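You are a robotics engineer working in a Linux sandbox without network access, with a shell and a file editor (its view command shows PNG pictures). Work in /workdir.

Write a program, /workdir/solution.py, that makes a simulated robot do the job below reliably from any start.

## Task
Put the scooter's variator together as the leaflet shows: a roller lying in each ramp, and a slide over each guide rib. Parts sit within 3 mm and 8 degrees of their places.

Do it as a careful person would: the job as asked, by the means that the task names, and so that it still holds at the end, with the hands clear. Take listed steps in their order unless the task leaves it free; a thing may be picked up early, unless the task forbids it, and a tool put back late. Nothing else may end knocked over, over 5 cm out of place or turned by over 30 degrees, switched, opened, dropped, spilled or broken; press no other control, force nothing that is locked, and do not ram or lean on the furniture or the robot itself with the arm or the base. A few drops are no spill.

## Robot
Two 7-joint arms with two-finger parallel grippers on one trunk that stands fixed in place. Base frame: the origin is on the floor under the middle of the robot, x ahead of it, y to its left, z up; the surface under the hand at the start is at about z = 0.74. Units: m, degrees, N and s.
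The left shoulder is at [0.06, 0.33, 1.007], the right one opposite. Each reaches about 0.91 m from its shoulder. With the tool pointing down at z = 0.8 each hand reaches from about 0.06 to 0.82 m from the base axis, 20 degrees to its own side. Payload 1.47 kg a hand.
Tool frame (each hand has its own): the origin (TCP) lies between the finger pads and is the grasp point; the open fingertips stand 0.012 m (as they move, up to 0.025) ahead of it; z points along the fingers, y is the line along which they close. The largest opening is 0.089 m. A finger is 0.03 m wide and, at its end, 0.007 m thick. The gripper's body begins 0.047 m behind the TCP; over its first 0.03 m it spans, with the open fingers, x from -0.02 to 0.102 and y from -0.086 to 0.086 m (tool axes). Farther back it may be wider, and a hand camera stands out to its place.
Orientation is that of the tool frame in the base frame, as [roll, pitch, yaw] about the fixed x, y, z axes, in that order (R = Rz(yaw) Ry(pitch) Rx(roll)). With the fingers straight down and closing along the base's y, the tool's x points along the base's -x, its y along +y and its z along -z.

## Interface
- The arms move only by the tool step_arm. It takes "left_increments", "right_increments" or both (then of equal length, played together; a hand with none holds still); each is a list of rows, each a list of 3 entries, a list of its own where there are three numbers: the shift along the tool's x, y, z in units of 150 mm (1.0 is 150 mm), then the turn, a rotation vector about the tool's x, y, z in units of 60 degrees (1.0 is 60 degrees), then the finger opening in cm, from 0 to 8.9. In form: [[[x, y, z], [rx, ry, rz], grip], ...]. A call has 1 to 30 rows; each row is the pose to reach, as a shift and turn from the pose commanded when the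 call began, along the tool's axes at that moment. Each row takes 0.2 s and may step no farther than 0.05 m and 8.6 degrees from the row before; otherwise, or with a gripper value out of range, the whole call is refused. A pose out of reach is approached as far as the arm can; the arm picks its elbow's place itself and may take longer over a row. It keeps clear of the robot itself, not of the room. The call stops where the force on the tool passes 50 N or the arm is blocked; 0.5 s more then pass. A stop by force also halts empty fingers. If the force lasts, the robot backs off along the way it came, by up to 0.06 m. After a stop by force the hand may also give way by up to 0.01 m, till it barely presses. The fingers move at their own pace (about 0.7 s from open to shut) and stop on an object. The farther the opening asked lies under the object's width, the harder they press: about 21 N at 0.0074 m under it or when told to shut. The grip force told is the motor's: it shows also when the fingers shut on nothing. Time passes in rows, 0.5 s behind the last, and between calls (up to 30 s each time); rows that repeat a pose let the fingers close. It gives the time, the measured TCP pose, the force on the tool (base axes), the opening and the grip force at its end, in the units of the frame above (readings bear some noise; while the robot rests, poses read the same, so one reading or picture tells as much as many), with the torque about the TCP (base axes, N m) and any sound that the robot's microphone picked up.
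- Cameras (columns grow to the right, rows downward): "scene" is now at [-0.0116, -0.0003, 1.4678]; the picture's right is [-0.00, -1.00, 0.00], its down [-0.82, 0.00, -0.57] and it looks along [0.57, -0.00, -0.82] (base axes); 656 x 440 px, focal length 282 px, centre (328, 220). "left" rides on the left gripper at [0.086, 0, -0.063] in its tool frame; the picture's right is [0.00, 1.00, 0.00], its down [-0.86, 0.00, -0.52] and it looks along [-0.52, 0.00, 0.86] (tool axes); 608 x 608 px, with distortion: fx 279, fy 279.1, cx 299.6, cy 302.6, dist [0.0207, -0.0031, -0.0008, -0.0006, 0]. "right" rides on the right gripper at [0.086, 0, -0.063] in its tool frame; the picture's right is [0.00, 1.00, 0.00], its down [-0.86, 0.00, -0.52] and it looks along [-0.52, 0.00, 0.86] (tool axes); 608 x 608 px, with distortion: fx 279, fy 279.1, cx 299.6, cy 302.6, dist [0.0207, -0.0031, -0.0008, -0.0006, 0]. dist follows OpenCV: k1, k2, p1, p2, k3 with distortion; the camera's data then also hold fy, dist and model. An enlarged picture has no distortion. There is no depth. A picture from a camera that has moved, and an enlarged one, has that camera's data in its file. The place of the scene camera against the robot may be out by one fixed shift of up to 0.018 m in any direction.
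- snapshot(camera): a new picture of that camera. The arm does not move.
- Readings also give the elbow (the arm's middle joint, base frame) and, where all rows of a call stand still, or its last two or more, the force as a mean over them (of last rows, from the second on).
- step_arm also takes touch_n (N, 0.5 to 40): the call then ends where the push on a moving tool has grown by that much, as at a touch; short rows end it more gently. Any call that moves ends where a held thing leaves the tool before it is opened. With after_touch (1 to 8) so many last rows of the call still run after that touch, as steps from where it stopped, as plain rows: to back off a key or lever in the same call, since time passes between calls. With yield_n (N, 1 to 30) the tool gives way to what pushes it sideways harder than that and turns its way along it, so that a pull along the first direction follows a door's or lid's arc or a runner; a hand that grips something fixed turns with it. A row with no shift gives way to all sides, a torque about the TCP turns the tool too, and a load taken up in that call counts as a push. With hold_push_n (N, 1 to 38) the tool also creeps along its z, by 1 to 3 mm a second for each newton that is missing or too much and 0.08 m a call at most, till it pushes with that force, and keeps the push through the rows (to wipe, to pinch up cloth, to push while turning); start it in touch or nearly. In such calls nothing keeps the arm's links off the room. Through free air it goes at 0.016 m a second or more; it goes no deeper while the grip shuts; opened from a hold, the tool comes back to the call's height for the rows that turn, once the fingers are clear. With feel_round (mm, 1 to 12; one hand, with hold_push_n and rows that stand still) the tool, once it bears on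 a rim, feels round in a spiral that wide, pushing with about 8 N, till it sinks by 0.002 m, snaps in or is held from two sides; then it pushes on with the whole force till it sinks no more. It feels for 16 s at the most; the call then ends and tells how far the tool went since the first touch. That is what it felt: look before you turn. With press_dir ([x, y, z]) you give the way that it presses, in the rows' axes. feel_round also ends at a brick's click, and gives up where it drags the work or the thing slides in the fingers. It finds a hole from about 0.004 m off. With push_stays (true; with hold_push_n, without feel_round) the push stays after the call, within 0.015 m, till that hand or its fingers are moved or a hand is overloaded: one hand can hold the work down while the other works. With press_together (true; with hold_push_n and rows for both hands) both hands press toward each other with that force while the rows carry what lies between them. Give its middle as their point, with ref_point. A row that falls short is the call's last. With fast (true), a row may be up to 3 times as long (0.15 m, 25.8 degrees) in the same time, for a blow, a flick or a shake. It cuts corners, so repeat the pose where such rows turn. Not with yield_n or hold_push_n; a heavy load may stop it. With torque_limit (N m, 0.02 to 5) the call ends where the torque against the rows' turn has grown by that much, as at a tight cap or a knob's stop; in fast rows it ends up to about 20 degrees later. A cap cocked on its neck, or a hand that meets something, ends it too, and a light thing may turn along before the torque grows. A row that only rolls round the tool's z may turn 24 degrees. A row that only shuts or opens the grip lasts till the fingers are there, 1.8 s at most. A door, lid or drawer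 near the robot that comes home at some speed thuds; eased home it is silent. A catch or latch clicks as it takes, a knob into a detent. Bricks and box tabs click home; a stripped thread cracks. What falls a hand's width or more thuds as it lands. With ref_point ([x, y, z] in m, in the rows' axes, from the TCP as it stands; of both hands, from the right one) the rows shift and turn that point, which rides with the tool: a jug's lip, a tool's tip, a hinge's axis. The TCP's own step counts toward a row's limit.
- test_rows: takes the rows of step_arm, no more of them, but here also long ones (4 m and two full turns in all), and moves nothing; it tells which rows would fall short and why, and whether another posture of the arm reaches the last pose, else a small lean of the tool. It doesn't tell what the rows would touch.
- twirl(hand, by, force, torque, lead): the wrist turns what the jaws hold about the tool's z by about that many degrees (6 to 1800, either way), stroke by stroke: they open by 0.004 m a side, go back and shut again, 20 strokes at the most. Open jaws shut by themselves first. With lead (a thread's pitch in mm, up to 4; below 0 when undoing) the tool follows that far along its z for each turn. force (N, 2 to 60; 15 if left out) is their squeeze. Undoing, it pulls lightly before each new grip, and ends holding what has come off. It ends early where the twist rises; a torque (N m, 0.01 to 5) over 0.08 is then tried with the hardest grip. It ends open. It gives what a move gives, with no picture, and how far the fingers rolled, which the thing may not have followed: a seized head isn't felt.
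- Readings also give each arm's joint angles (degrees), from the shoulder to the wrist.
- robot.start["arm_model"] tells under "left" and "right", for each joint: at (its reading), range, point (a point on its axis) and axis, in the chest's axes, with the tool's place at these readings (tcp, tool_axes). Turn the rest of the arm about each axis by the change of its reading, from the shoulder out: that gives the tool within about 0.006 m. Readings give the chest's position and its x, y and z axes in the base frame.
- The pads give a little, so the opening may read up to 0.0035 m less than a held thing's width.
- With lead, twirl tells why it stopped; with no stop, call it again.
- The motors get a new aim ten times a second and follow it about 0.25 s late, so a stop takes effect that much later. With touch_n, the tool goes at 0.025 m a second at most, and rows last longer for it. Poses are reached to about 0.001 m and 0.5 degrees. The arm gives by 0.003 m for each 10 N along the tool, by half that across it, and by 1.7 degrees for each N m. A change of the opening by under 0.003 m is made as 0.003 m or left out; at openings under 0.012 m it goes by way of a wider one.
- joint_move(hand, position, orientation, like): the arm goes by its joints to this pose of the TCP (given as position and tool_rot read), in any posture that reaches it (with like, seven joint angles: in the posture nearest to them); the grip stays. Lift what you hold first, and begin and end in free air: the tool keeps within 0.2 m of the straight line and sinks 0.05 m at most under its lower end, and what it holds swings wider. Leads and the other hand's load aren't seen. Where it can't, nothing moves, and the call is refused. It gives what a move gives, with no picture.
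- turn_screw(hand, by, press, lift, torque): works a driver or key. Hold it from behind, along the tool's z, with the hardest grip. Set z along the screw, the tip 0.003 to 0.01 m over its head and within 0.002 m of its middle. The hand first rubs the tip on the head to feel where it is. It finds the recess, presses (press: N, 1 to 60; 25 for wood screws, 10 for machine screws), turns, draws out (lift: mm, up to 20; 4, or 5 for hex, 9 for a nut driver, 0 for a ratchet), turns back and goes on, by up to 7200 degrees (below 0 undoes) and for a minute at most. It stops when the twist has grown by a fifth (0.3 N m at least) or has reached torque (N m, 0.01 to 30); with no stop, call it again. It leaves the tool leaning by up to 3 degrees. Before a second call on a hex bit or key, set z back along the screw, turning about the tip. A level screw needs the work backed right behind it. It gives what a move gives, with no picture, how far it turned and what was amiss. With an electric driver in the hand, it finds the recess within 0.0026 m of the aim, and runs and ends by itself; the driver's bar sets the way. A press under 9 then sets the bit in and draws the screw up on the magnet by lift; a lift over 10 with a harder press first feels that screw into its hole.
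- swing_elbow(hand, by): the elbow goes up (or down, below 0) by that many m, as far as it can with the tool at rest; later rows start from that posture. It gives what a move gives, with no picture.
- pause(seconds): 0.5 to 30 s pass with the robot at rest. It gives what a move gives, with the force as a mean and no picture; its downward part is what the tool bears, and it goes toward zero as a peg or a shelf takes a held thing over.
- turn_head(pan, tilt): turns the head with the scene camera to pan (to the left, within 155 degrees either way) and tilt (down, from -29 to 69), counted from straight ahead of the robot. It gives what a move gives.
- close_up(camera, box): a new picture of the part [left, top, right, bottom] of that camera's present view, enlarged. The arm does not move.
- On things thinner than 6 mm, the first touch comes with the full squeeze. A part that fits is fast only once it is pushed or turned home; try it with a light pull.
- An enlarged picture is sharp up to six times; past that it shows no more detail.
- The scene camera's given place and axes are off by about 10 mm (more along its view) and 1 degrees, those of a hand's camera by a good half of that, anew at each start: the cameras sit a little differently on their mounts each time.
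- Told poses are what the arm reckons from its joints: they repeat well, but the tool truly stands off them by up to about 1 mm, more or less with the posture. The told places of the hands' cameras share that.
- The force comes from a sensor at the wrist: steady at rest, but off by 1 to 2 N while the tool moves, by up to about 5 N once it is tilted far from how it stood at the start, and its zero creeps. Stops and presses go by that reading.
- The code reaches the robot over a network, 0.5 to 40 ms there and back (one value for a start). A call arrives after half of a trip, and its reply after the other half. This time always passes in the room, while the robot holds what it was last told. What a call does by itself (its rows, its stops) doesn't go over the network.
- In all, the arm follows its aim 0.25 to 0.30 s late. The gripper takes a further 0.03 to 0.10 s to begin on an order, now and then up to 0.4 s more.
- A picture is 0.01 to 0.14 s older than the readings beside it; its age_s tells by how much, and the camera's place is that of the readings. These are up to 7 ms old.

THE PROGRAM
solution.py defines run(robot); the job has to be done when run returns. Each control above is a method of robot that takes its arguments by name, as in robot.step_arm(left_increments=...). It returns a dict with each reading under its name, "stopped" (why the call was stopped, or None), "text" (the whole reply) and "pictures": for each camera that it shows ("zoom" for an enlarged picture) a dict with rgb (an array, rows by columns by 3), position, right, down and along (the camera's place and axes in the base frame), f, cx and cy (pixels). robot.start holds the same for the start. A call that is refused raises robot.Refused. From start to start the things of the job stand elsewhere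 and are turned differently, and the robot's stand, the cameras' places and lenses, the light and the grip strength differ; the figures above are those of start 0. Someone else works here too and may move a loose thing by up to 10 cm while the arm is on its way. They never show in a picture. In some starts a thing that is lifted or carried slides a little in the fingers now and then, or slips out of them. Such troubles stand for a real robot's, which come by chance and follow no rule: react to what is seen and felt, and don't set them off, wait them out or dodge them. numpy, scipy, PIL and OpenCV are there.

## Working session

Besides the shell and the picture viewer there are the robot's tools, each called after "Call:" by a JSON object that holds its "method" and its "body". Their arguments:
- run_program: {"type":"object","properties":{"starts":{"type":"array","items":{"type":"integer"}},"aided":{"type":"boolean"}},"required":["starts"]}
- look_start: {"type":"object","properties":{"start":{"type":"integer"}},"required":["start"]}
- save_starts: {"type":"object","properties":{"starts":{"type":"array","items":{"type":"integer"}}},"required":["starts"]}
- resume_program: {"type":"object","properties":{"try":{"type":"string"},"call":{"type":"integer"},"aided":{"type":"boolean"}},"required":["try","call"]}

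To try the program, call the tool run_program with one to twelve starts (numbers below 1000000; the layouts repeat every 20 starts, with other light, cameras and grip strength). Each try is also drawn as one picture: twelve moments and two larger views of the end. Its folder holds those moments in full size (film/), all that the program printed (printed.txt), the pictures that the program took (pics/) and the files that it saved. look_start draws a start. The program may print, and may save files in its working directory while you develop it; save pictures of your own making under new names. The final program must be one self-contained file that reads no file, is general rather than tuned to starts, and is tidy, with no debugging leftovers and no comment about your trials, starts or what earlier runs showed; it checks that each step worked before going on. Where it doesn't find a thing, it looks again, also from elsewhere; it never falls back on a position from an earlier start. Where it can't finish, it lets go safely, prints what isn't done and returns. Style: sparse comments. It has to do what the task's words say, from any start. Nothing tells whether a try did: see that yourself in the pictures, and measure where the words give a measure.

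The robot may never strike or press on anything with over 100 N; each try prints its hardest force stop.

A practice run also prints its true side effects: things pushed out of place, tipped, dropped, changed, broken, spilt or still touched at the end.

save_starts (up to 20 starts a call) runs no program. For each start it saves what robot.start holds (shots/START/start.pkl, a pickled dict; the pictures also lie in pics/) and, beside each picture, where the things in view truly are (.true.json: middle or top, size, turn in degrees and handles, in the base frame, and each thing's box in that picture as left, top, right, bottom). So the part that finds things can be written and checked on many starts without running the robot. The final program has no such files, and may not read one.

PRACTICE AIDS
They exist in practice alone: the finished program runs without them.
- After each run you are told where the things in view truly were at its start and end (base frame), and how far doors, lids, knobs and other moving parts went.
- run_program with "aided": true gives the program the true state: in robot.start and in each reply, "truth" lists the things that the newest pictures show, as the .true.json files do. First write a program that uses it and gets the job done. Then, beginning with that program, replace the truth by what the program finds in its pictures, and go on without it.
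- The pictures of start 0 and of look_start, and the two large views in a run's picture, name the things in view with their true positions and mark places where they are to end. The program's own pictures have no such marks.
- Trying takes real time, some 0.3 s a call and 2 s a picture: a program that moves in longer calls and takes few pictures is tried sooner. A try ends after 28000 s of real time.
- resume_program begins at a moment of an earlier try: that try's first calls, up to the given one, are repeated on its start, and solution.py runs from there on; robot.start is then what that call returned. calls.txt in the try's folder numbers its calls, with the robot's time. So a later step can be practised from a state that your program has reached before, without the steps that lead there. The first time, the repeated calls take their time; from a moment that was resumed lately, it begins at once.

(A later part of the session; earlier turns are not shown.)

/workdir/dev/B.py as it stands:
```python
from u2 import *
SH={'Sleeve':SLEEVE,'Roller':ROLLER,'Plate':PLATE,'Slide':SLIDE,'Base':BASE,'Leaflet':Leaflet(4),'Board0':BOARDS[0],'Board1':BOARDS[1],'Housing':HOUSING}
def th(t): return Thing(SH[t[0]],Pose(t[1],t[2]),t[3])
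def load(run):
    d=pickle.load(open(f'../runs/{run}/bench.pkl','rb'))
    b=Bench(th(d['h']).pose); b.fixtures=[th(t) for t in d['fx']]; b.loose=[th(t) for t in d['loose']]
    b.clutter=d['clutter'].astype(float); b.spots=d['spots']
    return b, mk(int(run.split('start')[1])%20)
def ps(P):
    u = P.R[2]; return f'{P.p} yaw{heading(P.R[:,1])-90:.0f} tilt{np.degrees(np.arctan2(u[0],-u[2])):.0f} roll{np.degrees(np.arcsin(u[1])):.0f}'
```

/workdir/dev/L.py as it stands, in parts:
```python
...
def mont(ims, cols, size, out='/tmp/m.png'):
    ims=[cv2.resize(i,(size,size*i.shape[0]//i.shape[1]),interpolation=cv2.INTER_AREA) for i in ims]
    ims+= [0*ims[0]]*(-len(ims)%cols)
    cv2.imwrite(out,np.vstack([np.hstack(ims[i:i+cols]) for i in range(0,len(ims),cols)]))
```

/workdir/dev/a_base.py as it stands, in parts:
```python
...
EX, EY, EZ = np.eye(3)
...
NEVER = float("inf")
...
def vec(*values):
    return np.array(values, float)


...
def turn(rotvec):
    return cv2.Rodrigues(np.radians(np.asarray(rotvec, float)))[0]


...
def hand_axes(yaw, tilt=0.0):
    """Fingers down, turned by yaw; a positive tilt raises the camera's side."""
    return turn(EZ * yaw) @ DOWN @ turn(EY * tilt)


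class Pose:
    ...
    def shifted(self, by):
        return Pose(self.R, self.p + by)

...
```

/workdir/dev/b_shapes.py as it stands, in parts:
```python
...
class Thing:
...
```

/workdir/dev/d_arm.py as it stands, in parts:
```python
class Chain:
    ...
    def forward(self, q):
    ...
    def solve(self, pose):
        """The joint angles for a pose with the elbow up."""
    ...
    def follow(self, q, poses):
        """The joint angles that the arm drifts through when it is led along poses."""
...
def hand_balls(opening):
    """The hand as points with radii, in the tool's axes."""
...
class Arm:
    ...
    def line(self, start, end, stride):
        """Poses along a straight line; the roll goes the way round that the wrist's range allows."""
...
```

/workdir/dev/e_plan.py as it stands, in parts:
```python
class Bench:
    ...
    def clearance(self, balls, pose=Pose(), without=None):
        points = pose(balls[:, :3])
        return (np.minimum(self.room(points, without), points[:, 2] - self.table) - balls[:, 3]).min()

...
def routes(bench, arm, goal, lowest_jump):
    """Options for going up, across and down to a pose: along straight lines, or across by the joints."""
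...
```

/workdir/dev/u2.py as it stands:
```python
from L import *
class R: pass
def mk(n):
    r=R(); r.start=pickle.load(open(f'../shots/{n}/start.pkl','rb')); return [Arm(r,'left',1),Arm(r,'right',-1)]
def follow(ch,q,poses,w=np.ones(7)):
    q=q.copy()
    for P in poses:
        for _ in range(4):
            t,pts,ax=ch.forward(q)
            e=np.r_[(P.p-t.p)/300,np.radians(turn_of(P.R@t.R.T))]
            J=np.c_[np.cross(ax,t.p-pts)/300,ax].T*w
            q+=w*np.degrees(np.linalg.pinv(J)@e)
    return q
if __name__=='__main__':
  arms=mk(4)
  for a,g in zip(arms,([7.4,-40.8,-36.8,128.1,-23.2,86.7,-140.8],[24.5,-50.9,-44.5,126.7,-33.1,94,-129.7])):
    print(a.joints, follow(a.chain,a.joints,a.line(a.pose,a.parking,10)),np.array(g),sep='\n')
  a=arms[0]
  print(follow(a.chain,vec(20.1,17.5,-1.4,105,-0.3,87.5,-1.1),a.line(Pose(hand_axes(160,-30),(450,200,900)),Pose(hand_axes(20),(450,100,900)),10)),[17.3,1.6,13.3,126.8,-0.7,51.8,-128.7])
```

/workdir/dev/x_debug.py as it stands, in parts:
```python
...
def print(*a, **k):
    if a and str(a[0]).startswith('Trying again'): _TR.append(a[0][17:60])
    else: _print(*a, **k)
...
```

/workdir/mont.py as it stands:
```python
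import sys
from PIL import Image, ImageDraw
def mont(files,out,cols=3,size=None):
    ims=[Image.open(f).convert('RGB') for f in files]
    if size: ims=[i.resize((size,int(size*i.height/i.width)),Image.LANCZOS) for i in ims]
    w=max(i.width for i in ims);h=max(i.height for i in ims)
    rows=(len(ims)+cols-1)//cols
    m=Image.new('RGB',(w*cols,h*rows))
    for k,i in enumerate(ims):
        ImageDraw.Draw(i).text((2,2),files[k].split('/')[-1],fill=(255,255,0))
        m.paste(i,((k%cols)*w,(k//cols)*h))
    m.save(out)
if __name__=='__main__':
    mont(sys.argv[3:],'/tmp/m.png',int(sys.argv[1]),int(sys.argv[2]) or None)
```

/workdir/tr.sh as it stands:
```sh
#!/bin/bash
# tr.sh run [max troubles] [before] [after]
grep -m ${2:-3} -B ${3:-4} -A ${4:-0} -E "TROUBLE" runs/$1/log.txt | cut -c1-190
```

```bash
cd /workdir; ls runs/013_start15 | grep -v "^f[0-9]"; sed -n '103,108p' runs/013_start15/calls.txt | cut -c1-400; cd dev; cat > v3.py <<'EOF'
from B import *
b,arms=load('013_start15'); a=arms[1]
q=vec(39,40,-19,112,-71,51,143); P=a.chain.forward(q)[0]; print(ps(P))
G=Pose(hand_axes(-240,15),(621.5,-296.7,869.1))
qs=a.chain.follow(q,a.line(P,P.shifted(40*EZ),10)+a.line(P.shifted(40*EZ),G,10)); print(qs[-1], a.chain.solve(G))
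a.joints=qs[-1]; a.aim=a.pose=G; a.opening=a.gap=89
print(ps(a.parking), a.chain.solve(a.parking))
for o in routes(b,a,a.parking,0):
    cs=[]
    for c in o:
        cs.append(round(float(c),1))
        if c==NEVER: break
    print(cs)
EOF
python3 v3.py
```

```text
bench.pkl
calls.txt
film
film.png
log.txt
pics
printed.txt
solution.py
103 219.6 s step_arm
104 220.7 s step_arm
105 223.7 s step_arm
106 223.8 s close_up
[ 616.3 -287.9  769.4] yaw-240 tilt60 roll-0
[ 11.3  20.2  -4.  109.8 -17.6  45.6  79.4] [  7.6  20.1   0.  109.7 -19.4  46.   80.7]
[ 289.9 -559.8 1062.1] yaw-90 tilt0 roll0 [ -45.   -30.1    0.   129.3    0.    80.8 -135. ]
[0.7, inf]
[1.7, inf]
[2.7, inf]
[1.0, inf]
[2.0, inf]
[3.0, inf]
[1.4, inf]
[2.4, inf]
[3.4, inf]
[2.2, inf]
[3.2, inf]
[4.2, inf]
[3.3, inf]
[4.3, inf]
[5.3, inf]
[2.0, 0.0, 30.0, 0.0, inf]
[3.6, 0.0, 0.0, 0.0, inf]
[2.5, 0.0, 30.0, 0.0, inf]
[4.1, 0.0, 0.0, 0.0, inf]
[3.2, 0.0, 30.0, 0.0, inf]
[4.8, 0.0, 0.0, 0.0, inf]
[4.0, 0.0, 30.0, 0.0, inf]
[5.6, 0.0, 0.0, 0.0, inf]
```

```bash
cd /workdir/dev; cat > v4.py <<'EOF'
from B import *
ims=[]
for run in sys.argv[1:]:
    b,arms=load(run)
    print([round(b.clearance(hand_balls(89),a.parking)) for a in arms])
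    h=(b.clutter<0).sum(2)
    im=cv2.applyColorMap((h*5.6).astype('u1')[::-1,::-1],cv2.COLORMAP_JET); im[(h==0)[::-1,::-1]]=0
    ims.append(cv2.resize(im,(656,440),interpolation=0))
    f=sorted(glob.glob(f'../runs/{run}/pics/*scene.png')); ims.append(cv2.imread(f[-1]))
mont(ims,2,656)
EOF
python3 v4.py 013_start15 013_start14
```

```text
[62, 161]
[180, 195]
```

View /tmp/m.png

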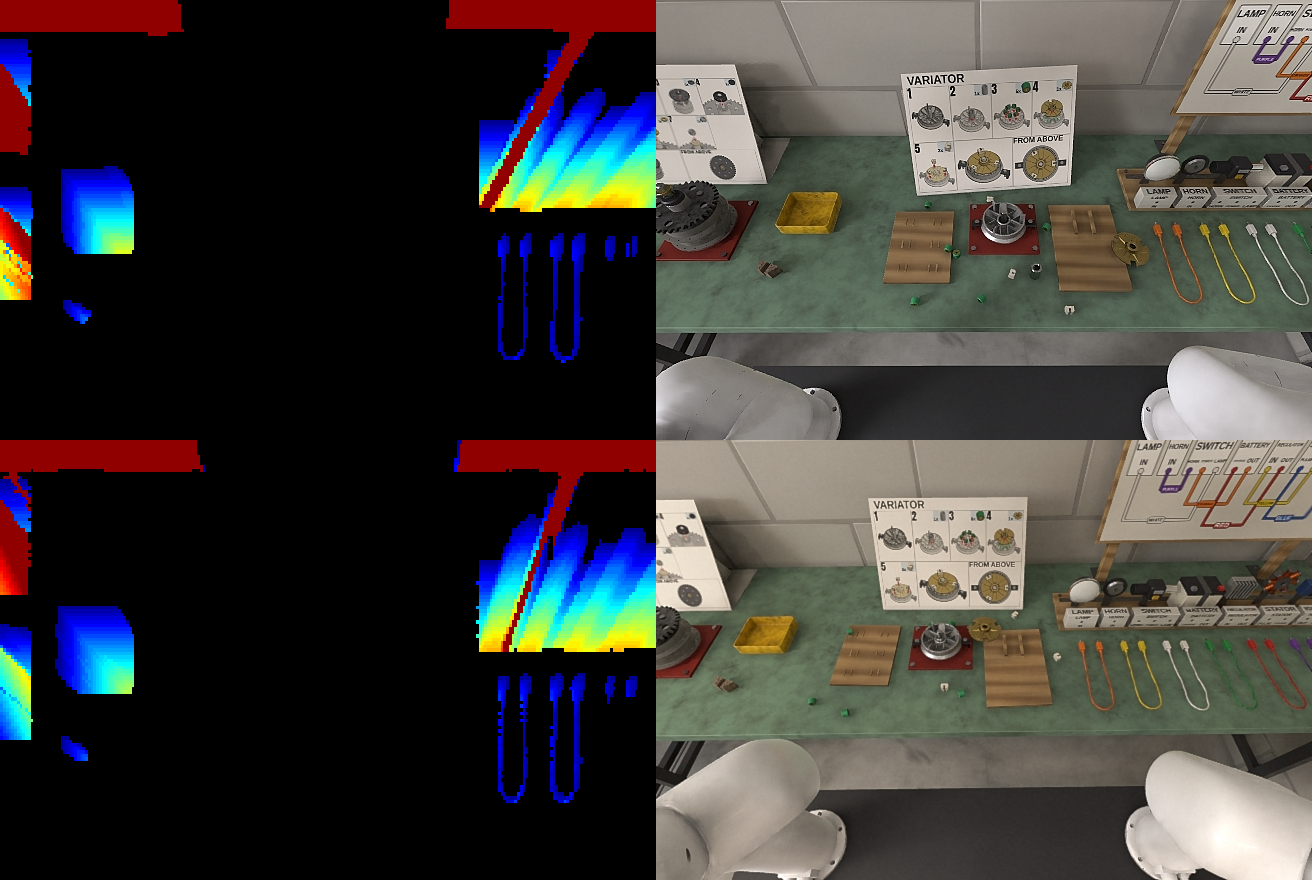

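```bash
cd /workdir; grep -n "^\[8[5-9]\|^\[9[0-9]" runs/013_start14/log.txt | cut -c1-170; ls runs/013_start14/f0[34]* runs/013_start6/f0[3-9]*; ./tr.sh 013_start6 4 4; cd dev; cat > v3.py <<'EOF'
from B import *
b,arms=load('013_start14'); a=arms[0]
P=Pose(hand_axes(2,60),(343.3,-89.5,790)); q=a.chain.solve(P); print(q)
G=Pose(hand_axes(-135,60),(522.5,101.6,806.7+40)); print(a.chain.solve(G))
a.joints=q; a.aim=a.pose=P; a.opening=a.gap=24; a.held=Thing(SLEEVE,Pose(turn(EY*60),(-6,0,25)))
b.loose=[t for t in b.loose if t.shape is not SLEEVE]
for o in routes(b,a,G,0):
    cs=[]
    for c in o:
        cs.append(round(float(c),1))
        if c==NEVER: break
    print(cs)
EOF
python3 v3.py
```

```text
76:[85 c89]     examine Sleeve [316.6 -90.6 749.6] up[-0.0, 1.0, 0.05] yaw93 s0.69 c1.0 d [ 1.5 -3.2 -1.1] 
77:[85 c89]   plan take a sleeve cost12.4 0.6s right [334.9 -89.8 769.2] yaw-177 tilt-30 roll-0 w24 open36.0 clr3.1
78:[87 c89]     pick s0.85 c1.0 d [-1.3 -0.   0.8] [ 0.  -0.1 -0.8]
79:[89 c89] feel left0.0 err[-0.1  0.  -0.3] F[-0.3, 0.3, -0.1] q[ 36.  20.  -3. 127.  18.  61.  18.]
80:[90 c89] set_opening 16 gap24.1 F[-0.3, 0.2, -0.1] sq27.5
81:[92 c90]     inspect s0.91 c1.0 d [0.4 0.  0.9] [-0.   0.3 -0. ]
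82:[92 c90] inspect held [-6.1 -0.  25.1]
83:[92 c90]   plan put a sleeve down cost8.5 0.0s [522.5 101.6 806.7] yaw-135 tilt60 roll-0 seatTrue clr2.5
84:[92 c91]   NO PLAN get there 1.0s
85:[92 c91] TROUBLE found no way to get there
86:[93 c91] set_opening 16 gap24.1 F[0.0, 0.0, -1.0] sq27.1
87:[94 c91]     inspect s0.92 c1.0 d [-0. -0. -0.] [ 0. -0. -0.]
88:[94 c91] inspect held [-6.1  0.  25.2]
89:[94 c91]   plan put a sleeve down cost8.9 0.1s [517.7 110.  806.7] yaw-165 tilt60 roll-0 seatTrue clr2.4
90:[96 c91]     inspect s0.91 c1.0 d [0.  0.  0.1] [ 0. -0.  0.]
91:[96 c91] inspect held [-6.  -0.  25.1]
92:[97 c92]     refit_h s0.77  d [ 0.3 -0.3  0.6] [0.  0.  0.1]
93:[97 c92]   plan put a sleeve down cost8.5 0.0s [518.7 109.4 807.6] yaw-165 tilt60 roll-0 seatTrue clr2.5
94:[99 c92] feel left0.0 err[0.4 0.6 0.6] F[0.2, 0.1, -0.6] q[  57.   33.   -8.  113. -121.   33.  149.]
runs/013_start14/f037_exam.jpg
runs/013_start14/f042_pick.jpg
runs/013_start6/f036_conf.jpg
runs/013_start6/f036_refi.jpg
runs/013_start6/f038_conf.jpg
runs/013_start6/f038_refi.jpg
runs/013_start6/f040_refi.jpg
runs/013_start6/f041_exam.jpg
runs/013_start6/f046_refi.jpg
runs/013_start6/f047_exam.jpg
runs/013_start6/f059_conf.jpg
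runs/013_start6/f059_refi.jpg
runs/013_start6/f061_conf.jpg
runs/013_start6/f061_refi.jpg
runs/013_start6/f063_refi.jpg
runs/013_start6/f064_exam.jpg
runs/013_start6/f067_exam.jpg
runs/013_start6/f072_exam.jpg
runs/013_start6/f083_conf.jpg
runs/013_start6/f083_refi.jpg
runs/013_start6/f085_conf.jpg
runs/013_start6/f085_refi.jpg
runs/013_start6/f087_refi.jpg
runs/013_start6/f088_exam.jpg
runs/013_start6/f093_refi.jpg
runs/013_start6/f094_exam.jpg
runs/013_start6/f098_exam.jpg
[42 c55]   plan look there cost8.8 0.4s left [668.4  53.9 901.3] yaw-200 tilt0 roll0
[46 c56]     refit_h s0.81  d [ 1.2 -0.2 -0.4] [ 0.  -0.1  0.1]
[47 c57]     examine Sleeve [647.1  60.4 786. ] up[-0.03, 0.34, 0.94] yaw46 s0.43 c1.0 d [-0.3 -1.2  1.5] 
[48 c66] scan Roller [506. -26. 749.] 0.86; Slide [ 561. -300.  748.] 0.75; Sleeve [ 459. -190.  752.] 0.59; Sleeve [567.  55. 766.] 0.57; Slide [570.  57. 755.] 0.73; Roller [761. 290. 749.
[49 c66] TROUBLE the left arm was stopped: the hand fell short
--
[179 c170]   plan look there cost7.3 0.1s left [596.8   2.4 874.5] yaw-160 tilt15 roll0
[181 c170]     refit_h s0.86  d [1.3 0.4 0.1] [-0.  -0.1  0.1]
[182 c171]     examine Roller [605.8   6.2 756.1] up[0.0, 1.0, -0.03] yaw105 s0.90 c1.0 d [0.8 0.9 0.3] 
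[182 c180]   NO PLAN take a roller 8.7s
[182 c180] TROUBLE found no way to take a roller
--
[671 c308] feel left0.0 err[-0.2  0.8 -0. ] F[0.0, -0.6, 0.4] q[-14.  48.  10.  79. -10.  54. -92.]
[672 c308] set_opening 16.4 gap16.1 F[0.0, -0.5, 0.4] sq0.0
[674 c308]   plan look there cost7.2 0.0s left [707.1 384.3 865.5] yaw-260 tilt0 roll0
[676 c309]     examine Roller [703.7 405.7 748.8] up[0.0, 1.0, 0.0] yaw90 s0.93 c1.0 d [ 0.4 -0.6  0.2] 
[676 c309] TROUBLE too many attempts have failed
[  38.8   58.     0.    69.7   35.4  102.2 -148.1]
[ 47.5  25.5   0.  117.9 -69.2  67.7 139.9]
[0.7, 18.9, 3.1]
[1.7, 18.9, 3.0]
[2.7, inf]
[1.0, 18.9, 3.0]
[2.0, 18.9, 3.0]
[3.0, inf]
[1.4, 0.0, 3.0]
[2.4, 0.0, 2.9]
[3.4, 23.4, inf]
[2.2, 0.0, 2.9]
[3.2, 0.0, 2.8]
[4.2, 0.0, inf]
[3.3, 0.0, 2.5]
[4.3, 0.0, 2.6]
[5.3, 0.0, inf]
[6.0, 0.0, 0.0, inf]
[7.6, 0.0, 0.1, inf]
[6.5, 0.0, 0.0, inf]
[8.1, 0.0, 0.1, inf]
[7.2, 0.0, 0.0, inf]
[8.8, 0.0, 0.1, inf]
[8.0, 0.0, 0.1, inf]
[9.6, 0.0, 0.2, inf]
```

```bash
cd /workdir; sed -n 1,75p runs/013_start6/log.txt | grep -v "confirm\|refit_h" | cut -c1-200 | sed -n 9,52p; python3 mont.py 3 440 runs/013_start14/f037_exam.jpg runs/013_start14/f042_pick.jpg runs/013_start14/f085_exam.jpg runs/013_start6/f041_exam.jpg runs/013_start6/f067_exam.jpg runs/013_start6/f072_exam.jpg
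```

```text
[24 c11]   plan look there cost8.5 0.3s right [653.9  34.9 892.4] yaw-80 tilt30 roll0
[26 c13] measure_housing [638.3  65.1 738.7] 29.9 white[186.3 170.  155.7] [193.5 172.8 149.4]
[34 c32] survey 
   Leaflet [784.6  43.7 741.7] up[0.89, -0.0, 0.46] yaw4 s0.00
   Base [637.3  64.3 739.6] up[-0.0, -0.0, 1.0] yaw90 s0.00
   Board [ 607.4 -147.   739.6] up[0.0, 0.0, 1.0] yaw-86 s0.88
   Board [553.9 277.7 739.6] up[-0.0, -0.0, 1.0] yaw101 s0.70
   Roller [506.1 -25.9 748.6] up[0.0, 1.0, -0.0] yaw77 s0.86
   Slide [529.   19.5 748.1] up[-0.0, -0.0, 1.0] yaw-144 s0.82
   Roller [499.  253.  756.7] up[0.0, 1.0, -0.0] yaw99 s0.81
   Roller [606.    6.  755.7] up[0.0, 1.0, 0.0] yaw103 s0.81
   Plate [662.  -13.4 787.7] up[0.06, 0.11, 0.99] yaw-17 s0.80
   Roller [699.  302.1 748.6] up[0.0, 1.0, 0.0] yaw140 s0.79
   Slide [ 560.6 -299.8  748.1] up[-0.0, -0.0, 1.0] yaw-93 s0.75
   Slide [570.9  58.3 755.3] up[0.0, -0.0, 1.0] yaw122 s0.74
   Roller [762.9 292.4 748.6] up[0.0, 1.0, 0.0] yaw71 s0.71
   Roller [487.4  35.3 748.6] up[0.0, 1.0, 0.0] yaw11 s0.70
   Sleeve [ 459.3 -189.7  751.6] up[0.0, 1.0, -0.0] yaw91 s0.59
   Sleeve [567.2  54.6 765.7] up[0.0, 0.71, 0.71] yaw98 s0.57
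[34 c33]   plan look there cost8.6 0.2s left [656.8  98.2 897. ] yaw60 tilt30 roll0
[36 c37] scan_housing seated 0
[36 c37]   plan look there cost8.9 0.2s left [580.   43.5 886.8] yaw20 tilt-20 roll0
[38 c42] note Sleeve r11.61 a-42.9 z45.13 zaxis-20.0/39.0 yaw70.1 LOOSE
[38 c42] scan_housing seated 0
[38 c42]   plan look there cost8.6 0.4s left [643.5  39.6 901.3] yaw80 tilt0 roll0
[41 c45]     examine Sleeve [639.9  59.2 784. ] up[-0.01, 0.37, 0.93] yaw-45 s0.48 c1.0 d [-7.5 -2.3 -0.5] 
[42 c55] scan Roller [506. -26. 749.] 0.86; Roller [499. 253. 757.] 0.81; Slide [ 561. -300.  748.] 0.75; Roller [487.  35. 749.] 0.70; Sleeve [ 459. -190.  752.] 0.59; Sleeve [567.  55. 766.] 0.57; R
[42 c55]   plan look there cost8.8 0.4s left [668.4  53.9 901.3] yaw-200 tilt0 roll0
[47 c57]     examine Sleeve [647.1  60.4 786. ] up[-0.03, 0.34, 0.94] yaw46 s0.43 c1.0 d [-0.3 -1.2  1.5] 
[48 c66] scan Roller [506. -26. 749.] 0.86; Slide [ 561. -300.  748.] 0.75; Sleeve [ 459. -190.  752.] 0.59; Sleeve [567.  55. 766.] 0.57; Slide [570.  57. 755.] 0.73; Roller [761. 290. 749.] 0.75; Ro
[49 c66] TROUBLE the left arm was stopped: the hand fell short
[57 c81] survey 
   Leaflet [784.6  43.7 741.7] up[0.89, -0.0, 0.46] yaw4 s0.00
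   Base [637.3  64.3 739.6] up[-0.0, -0.0, 1.0] yaw90 s0.00
   Board [ 607.4 -147.   739.6] up[0.0, 0.0, 1.0] yaw-86 s0.88
   Board [553.9 277.7 739.6] up[-0.0, -0.0, 1.0] yaw101 s0.70
   Roller [506.  -25.9 748.6] up[0.0, 1.0, 0.0] yaw77 s0.87
   Roller [499.  253.1 756.7] up[0.0, 1.0, -0.0] yaw99 s0.83
   Slide [529.   19.5 748.1] up[-0.0, -0.0, 1.0] yaw-144 s0.82
   Roller [606.    6.  755.7] up[0.0, 1.0, 0.0] yaw104 s0.81
   Plate [662.3 -13.5 787.4] up[0.06, 0.11, 0.99] yaw-17 s0.80
   Roller [699.  302.1 748.6] up[0.0, 1.0, 0.0] yaw140 s0.79
   Slide [ 560.6 -299.8  748.1] up[-0.0, -0.0, 1.0] yaw-93 s0.75
   Slide [570.9  58.2 755.3] up[0.0, -0.0, 1.0] yaw121 s0.74
```

View /tmp/m.png

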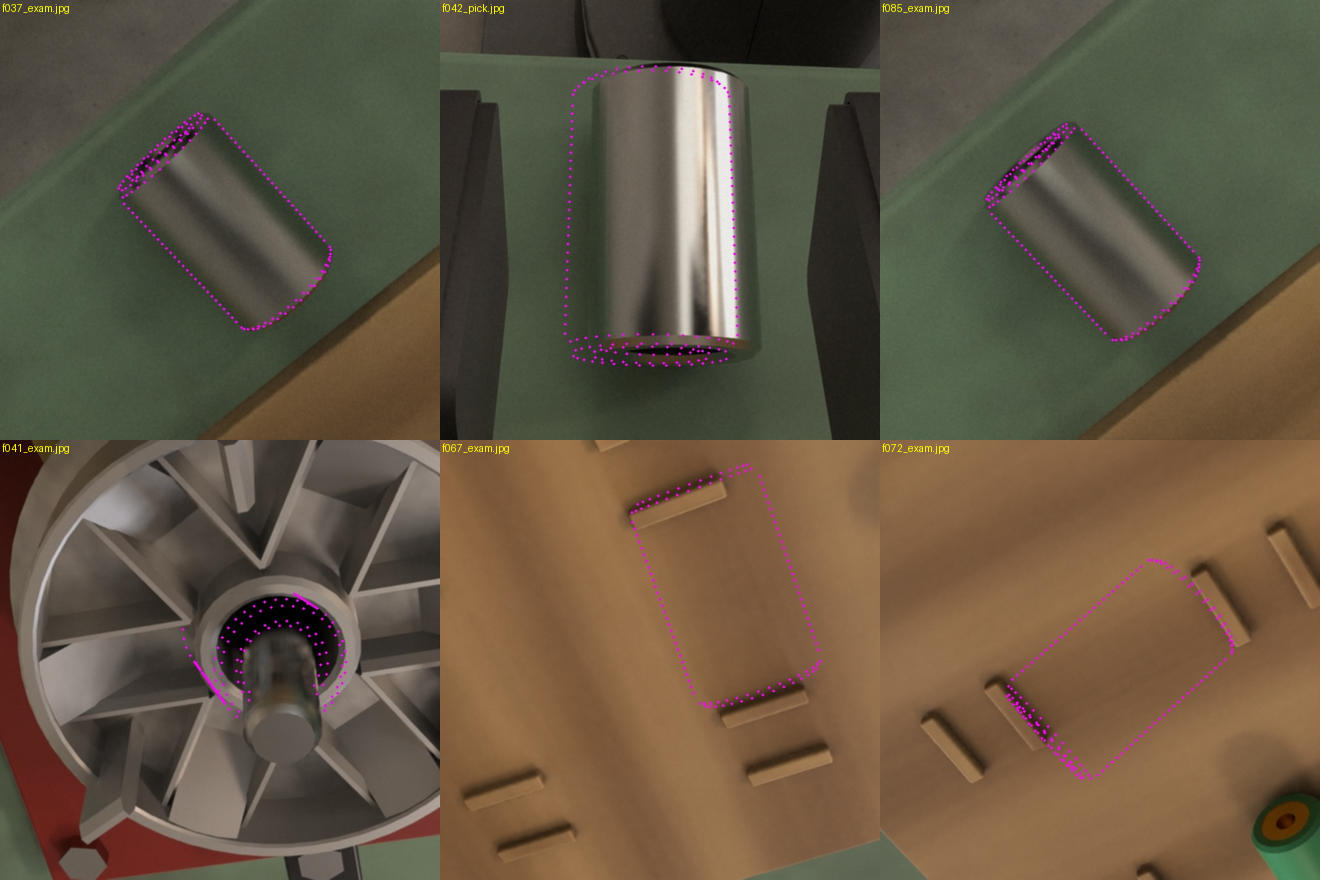

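```bash
cd /workdir; python3 - <<'EOF'
import json,glob
for n in range(20):
    t=json.load(open(glob.glob(f'shots/{n}/pics/*scene.true.json')[0]))
    t=t if isinstance(t,list) else t.get('things',t)
    for x in t:
        if 'plate' in x['name'] and 'ramp' in x['name']: print(n,{k:v for k,v in x.items() if k not in('name','box')})
EOF
ls runs/013_start6/pics | sed -n 1,30p | tr '\n' ' '; sed -n 47,50p runs/013_start6/calls.txt; python3 mont.py 2 600 runs/013_start6/pics/026*.png runs/013_start6/f182_exam.jpg
```

```text
0 {'centre': [0.613, -0.153, 0.757], 'size': [0.091, 0.092, 0.014], 'yaw': 24.0, 'tilt': 13, 'foot_top_z': [0.736, 0.779]}
1 {'centre': [0.539, -0.265, 0.764], 'size': [0.091, 0.092, 0.014], 'yaw': 163.0, 'tilt': 0, 'foot_top_z': [0.757, 0.771]}
2 {'centre': [0.641, -0.023, 0.757], 'size': [0.091, 0.092, 0.014], 'yaw': -153.0, 'tilt': 13, 'foot_top_z': [0.736, 0.779]}
3 {'centre': [0.465, -0.408, 0.752], 'size': [0.091, 0.092, 0.014], 'yaw': 34.0, 'tilt': 6, 'foot_top_z': [0.738, 0.765]}
4 {'centre': [0.724, -0.153, 0.756], 'size': [0.091, 0.092, 0.014], 'yaw': -179.0, 'tilt': 11, 'foot_top_z': [0.739, 0.773]}
5 {'centre': [0.522, -0.262, 0.763], 'size': [0.091, 0.092, 0.014], 'yaw': -23.0, 'tilt': 8, 'foot_top_z': [0.747, 0.778]}
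6 {'centre': [0.694, -0.013, 0.759], 'size': [0.091, 0.092, 0.014], 'yaw': -17.0, 'tilt': 7, 'foot_top_z': [0.745, 0.774]}
7 {'centre': [0.548, -0.164, 0.761], 'size': [0.091, 0.092, 0.014], 'yaw': -120.0, 'tilt': 8, 'foot_top_z': [0.745, 0.777]}
8 {'centre': [0.525, -0.424, 0.749], 'size': [0.091, 0.092, 0.014], 'yaw': -178.0, 'tilt': 2, 'foot_top_z': [0.74, 0.758]}
9 {'centre': [0.59, -0.049, 0.76], 'size': [0.091, 0.092, 0.014], 'yaw': 170.0, 'tilt': 8, 'foot_top_z': [0.744, 0.776]}
10 {'centre': [0.443, -0.158, 0.756], 'size': [0.091, 0.092, 0.014], 'yaw': -80.0, 'tilt': 0, 'foot_top_z': [0.749, 0.763]}
11 {'centre': [0.573, -0.196, 0.763], 'size': [0.091, 0.092, 0.014], 'yaw': -11.0, 'tilt': 9, 'foot_top_z': [0.748, 0.779]}
12 {'centre': [0.417, -0.329, 0.749], 'size': [0.091, 0.092, 0.014], 'yaw': -132.0, 'tilt': 2, 'foot_top_z': [0.739, 0.759]}
13 {'centre': [0.505, -0.24, 0.759], 'size': [0.091, 0.092, 0.014], 'yaw': 170.0, 'tilt': 16, 'foot_top_z': [0.737, 0.781]}
14 {'centre': [0.592, -0.004, 0.758], 'size': [0.091, 0.092, 0.014], 'yaw': -59.0, 'tilt': 3, 'foot_top_z': [0.748, 0.768]}
15 {'centre': [0.424, -0.336, 0.753], 'size': [0.091, 0.092, 0.014], 'yaw': -65.0, 'tilt': 8, 'foot_top_z': [0.738, 0.768]}
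16 {'centre': [0.447, -0.18, 0.76], 'size': [0.091, 0.092, 0.014], 'yaw': 158.0, 'tilt': 17, 'foot_top_z': [0.736, 0.784]}
17 {'centre': [0.391, -0.333, 0.754], 'size': [0.091, 0.092, 0.014], 'yaw': 49.0, 'tilt': 9, 'foot_top_z': [0.737, 0.771]}
18 {'centre': [0.623, -0.316, 0.758], 'size': [0.091, 0.092, 0.014], 'yaw': -15.0, 'tilt': 8, 'foot_top_z': [0.743, 0.773]}
19 {'centre': [0.366, -0.05, 0.747], 'size': [0.091, 0.092, 0.014], 'yaw': 67.0, 'tilt': 0, 'foot_top_z': [0.74, 0.754]}
000_left.json 000_left.png 000_right.json 000_right.png 000_scene.json 000_scene.png 005_scene.json 005_scene.png 006_zoom.json 006_zoom.png 011_zoom.json 011_zoom.png 015_zoom.json 015_zoom.png 018_zoom.json 018_zoom.png 027_zoom.json 027_zoom.png 031_zoom.json 031_zoom.png 034_zoom.json 034_zoom.png 037_scene.json 037_scene.png 038_zoom.json 038_zoom.png 039_zoom.json 039_zoom.png 040_zoom.json 040_zoom.png 47 126.2 s close_up
48 127.6 s close_up
49 142.7 s step_arm
50 143.8 s step_armTraceback (most recent call last):
  File "/workdir/mont.py", line 14, in <module>
    mont(sys.argv[3:],'/tmp/m.png',int(sys.argv[1]),int(sys.argv[2]) or None)
    ~~~~^^^^^^^^^^^^^^^^^^^^^^^^^^^^^^^^^^^^^^^^^^^^^^^^^^^^^^^^^^^^^^^^^^^^^
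  File "/workdir/mont.py", line 4, in mont
    ims=[Image.open(f).convert('RGB') for f in files]
         ~~~~~~~~~~^^^
    fp = builtins.open(filename, "rb")
FileNotFoundError: [Errno 2] No such file or directory: 'runs/013_start6/pics/026*.png'
```

View /tmp/m.png

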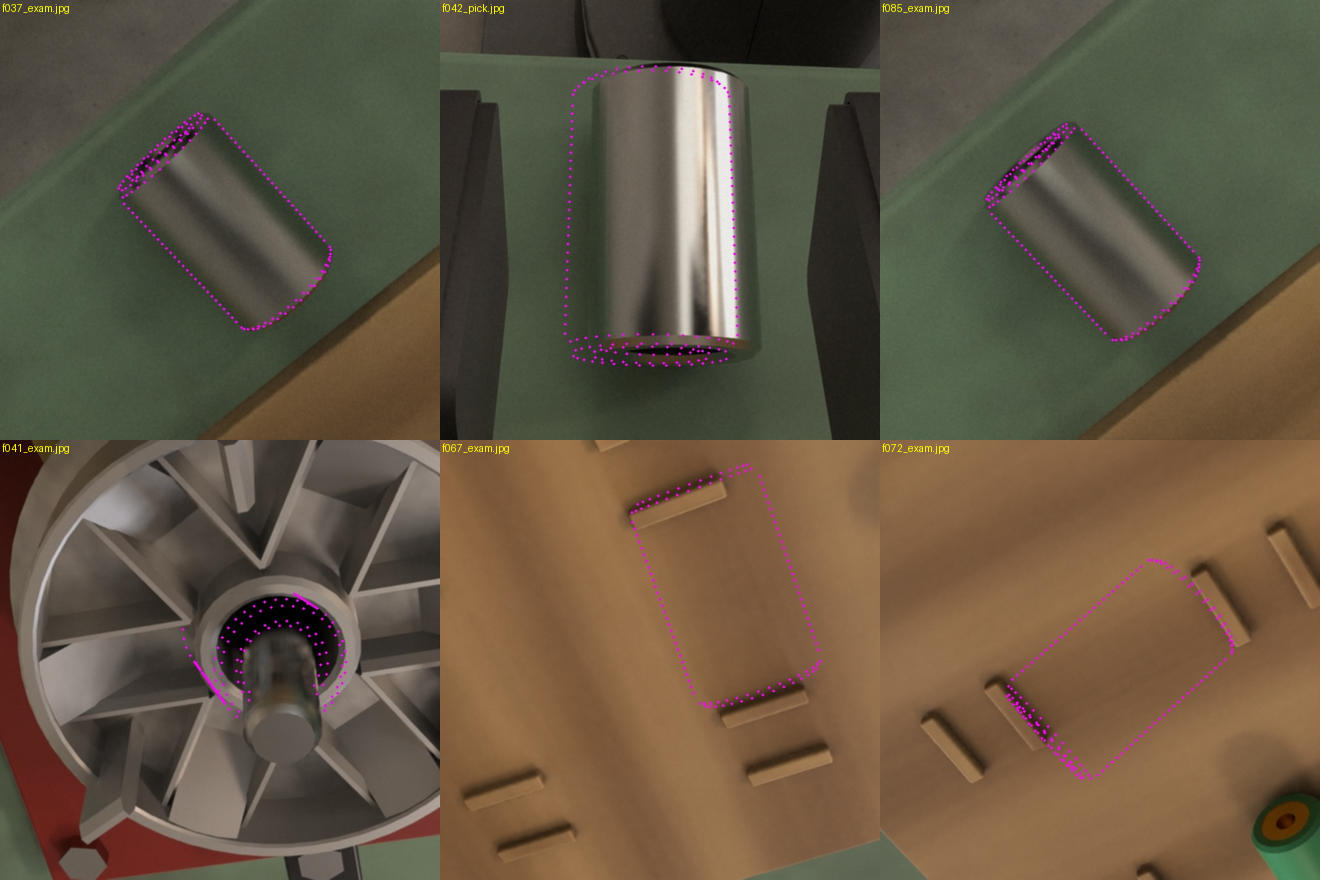

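```bash
cd /workdir; for s in 3 12 18; do grep -B5 -A9 -m1 "feel left1[45]" runs/013_start$s/log.txt | grep -v STOP | cut -c1-170; echo; done
```

```text
[272 c83]     inspect s0.71 c0.0 d [-0.2 -0.1 -0.2] [-0.1  0.1 -0. ]
[272 c83] inspect held [ 0.5 -0.  26.6]
[273 c84]     refit_h s0.76  d [ 0.5 -0.1 -0.3] [-0. -0. -0.]
[273 c84]   plan put a slide down cost0.0 0.0s [572.1 -64.9 819.9] yaw-150 tilt0 roll0 seatTrue clr3.7
[275 c84] feel left14.8 err[-0.   0.  14.8] F[0.2, 0.4, 0.3] q[ 39.  29. -14. 101.   9.  51.  -8.]
[277 c84]     inspect s0.77 c0.0 d [0. 0. 0.] [ 0.  -0.1 -0. ]
[277 c84] inspect held [ 0.5 -0.  26.6]
[278 c84]     refit_h s0.76  d [ 0.8 -0.1 -0.3] [-0. -0.  0.]
[278 c84]   plan put a slide down cost0.0 0.0s [572.4 -65.  819.9] yaw-150 tilt0 roll-0 seatTrue clr3.7
[280 c84] feel left14.9 err[ 0.1  0.9 14.8] F[0.0, 0.1, 1.2] q[ 39.  29. -14. 100.   8.  51.  -8.]
[282 c84]     inspect s0.77 c0.0 d [0. 0. 0.] [-0.  0.  0.]
[282 c84] inspect held [ 0.5 -0.  26.6]
[283 c85]     refit_h s0.77  d [ 0.8 -0.2 -0.3] [-0.  -0.  -0.1]

[252 c87]     inspect s0.74 c1.0 d [-0.2 -0.1 -0.2] [-0.1  0.1 -0. ]
[252 c87] inspect held [ 0.5 -0.  27.6]
[253 c87]     refit_h s0.71  d [-0.7  0.5 -0.4] [-0.  -0.  -0.1]
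[253 c87]   plan put a slide down cost0.0 0.0s [520.8  35.  820.6] yaw-150 tilt0 roll-0 seatTrue clr4.6
[255 c87] feel left14.9 err[ 1.4  1.1 14.8] F[-0.2, 0.1, 0.2] q[35. 31.  4. 97. -3. 52. 10.]
[257 c87]     inspect s0.74 c1.0 d [-0. -0.  0.] [-0.1  0.1 -0. ]
[257 c87] inspect held [ 0.4 -0.  27.6]
[258 c88]     refit_h s0.73  d [-0.6  0.3 -0.3] [-0.  -0.  -0.2]
[258 c88]   plan put a slide down cost0.0 0.0s [520.9  34.8 820.7] yaw-150 tilt0 roll-0 seatTrue clr4.5
[260 c88] feel left0.0 err[ 0.2 -0.6  0. ] F[-0.3, -0.2, 0.2] q[35. 32.  4. 98. -3. 50. 10.]
[261 c88] set_opening 20.099999999999998 gap19.6 F[0.0, 0.1, -0.2] sq0.1
[264 c88]     confirm s0.90 c1.0 d [-0.4 -0.2  0.3] [ 0.1 -0.3  0.2]
[264 c88] note Slide r39.71 a-0.0 z53.94 zaxis165.2/0.4 yaw0.3 SEATED
[264 c88]   plan look there cost5.5 0.0s left [380.8 214.2 875.1] yaw40 tilt15 roll0

[47 c42]     inspect s0.77 c0.7 d [-0.4  0.2  0. ] [-0.1 -0.2 -0. ]
[47 c42] inspect held [ 1.5  0.  32.7]
[48 c43]     refit_h s0.73  d [ 0.2 -0.4 -0.3] [-0.   0.  -0.1]
[48 c43]   plan put a sleeve down cost4.9 0.0s [622.3 -31.3 811.2] yaw-15 tilt-30 roll0 seatTrue clr3.1
[50 c43] feel left15.8 err[ 0.1  0.4 15.8] F[-0.4, 0.3, -1.2] q[  51.   33.  -22.  107.  -28.   24. -106.]
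[52 c43]     inspect s0.73 c0.7 d [ 0.1 -0.   0. ] [ 0.   0.1 -0. ]
[52 c43] inspect held [ 1.4  0.  32.7]
[53 c43]     refit_h s0.73  d [ 0.2 -0.5 -0.3] [-0.   0.  -0.1]
[53 c43]   plan put a sleeve down cost4.9 0.0s [622.3 -31.3 811.1] yaw-15 tilt-30 roll0 seatTrue clr3.1
[55 c43] feel left15.7 err[ 0.1  0.3 15.7] F[-0.5, 0.5, -1.1] q[  50.   33.  -20.  107.  -29.   25. -106.]
[57 c43]     inspect s0.76 c0.7 d [-0.2  0.   0. ] [ 0.1  0.3 -0. ]
[57 c43] inspect held [ 1.6 -0.  32.6]
[58 c44]     refit_h s0.73  d [ 0.3 -0.4 -0.1] [-0.   0.  -0.1]
```

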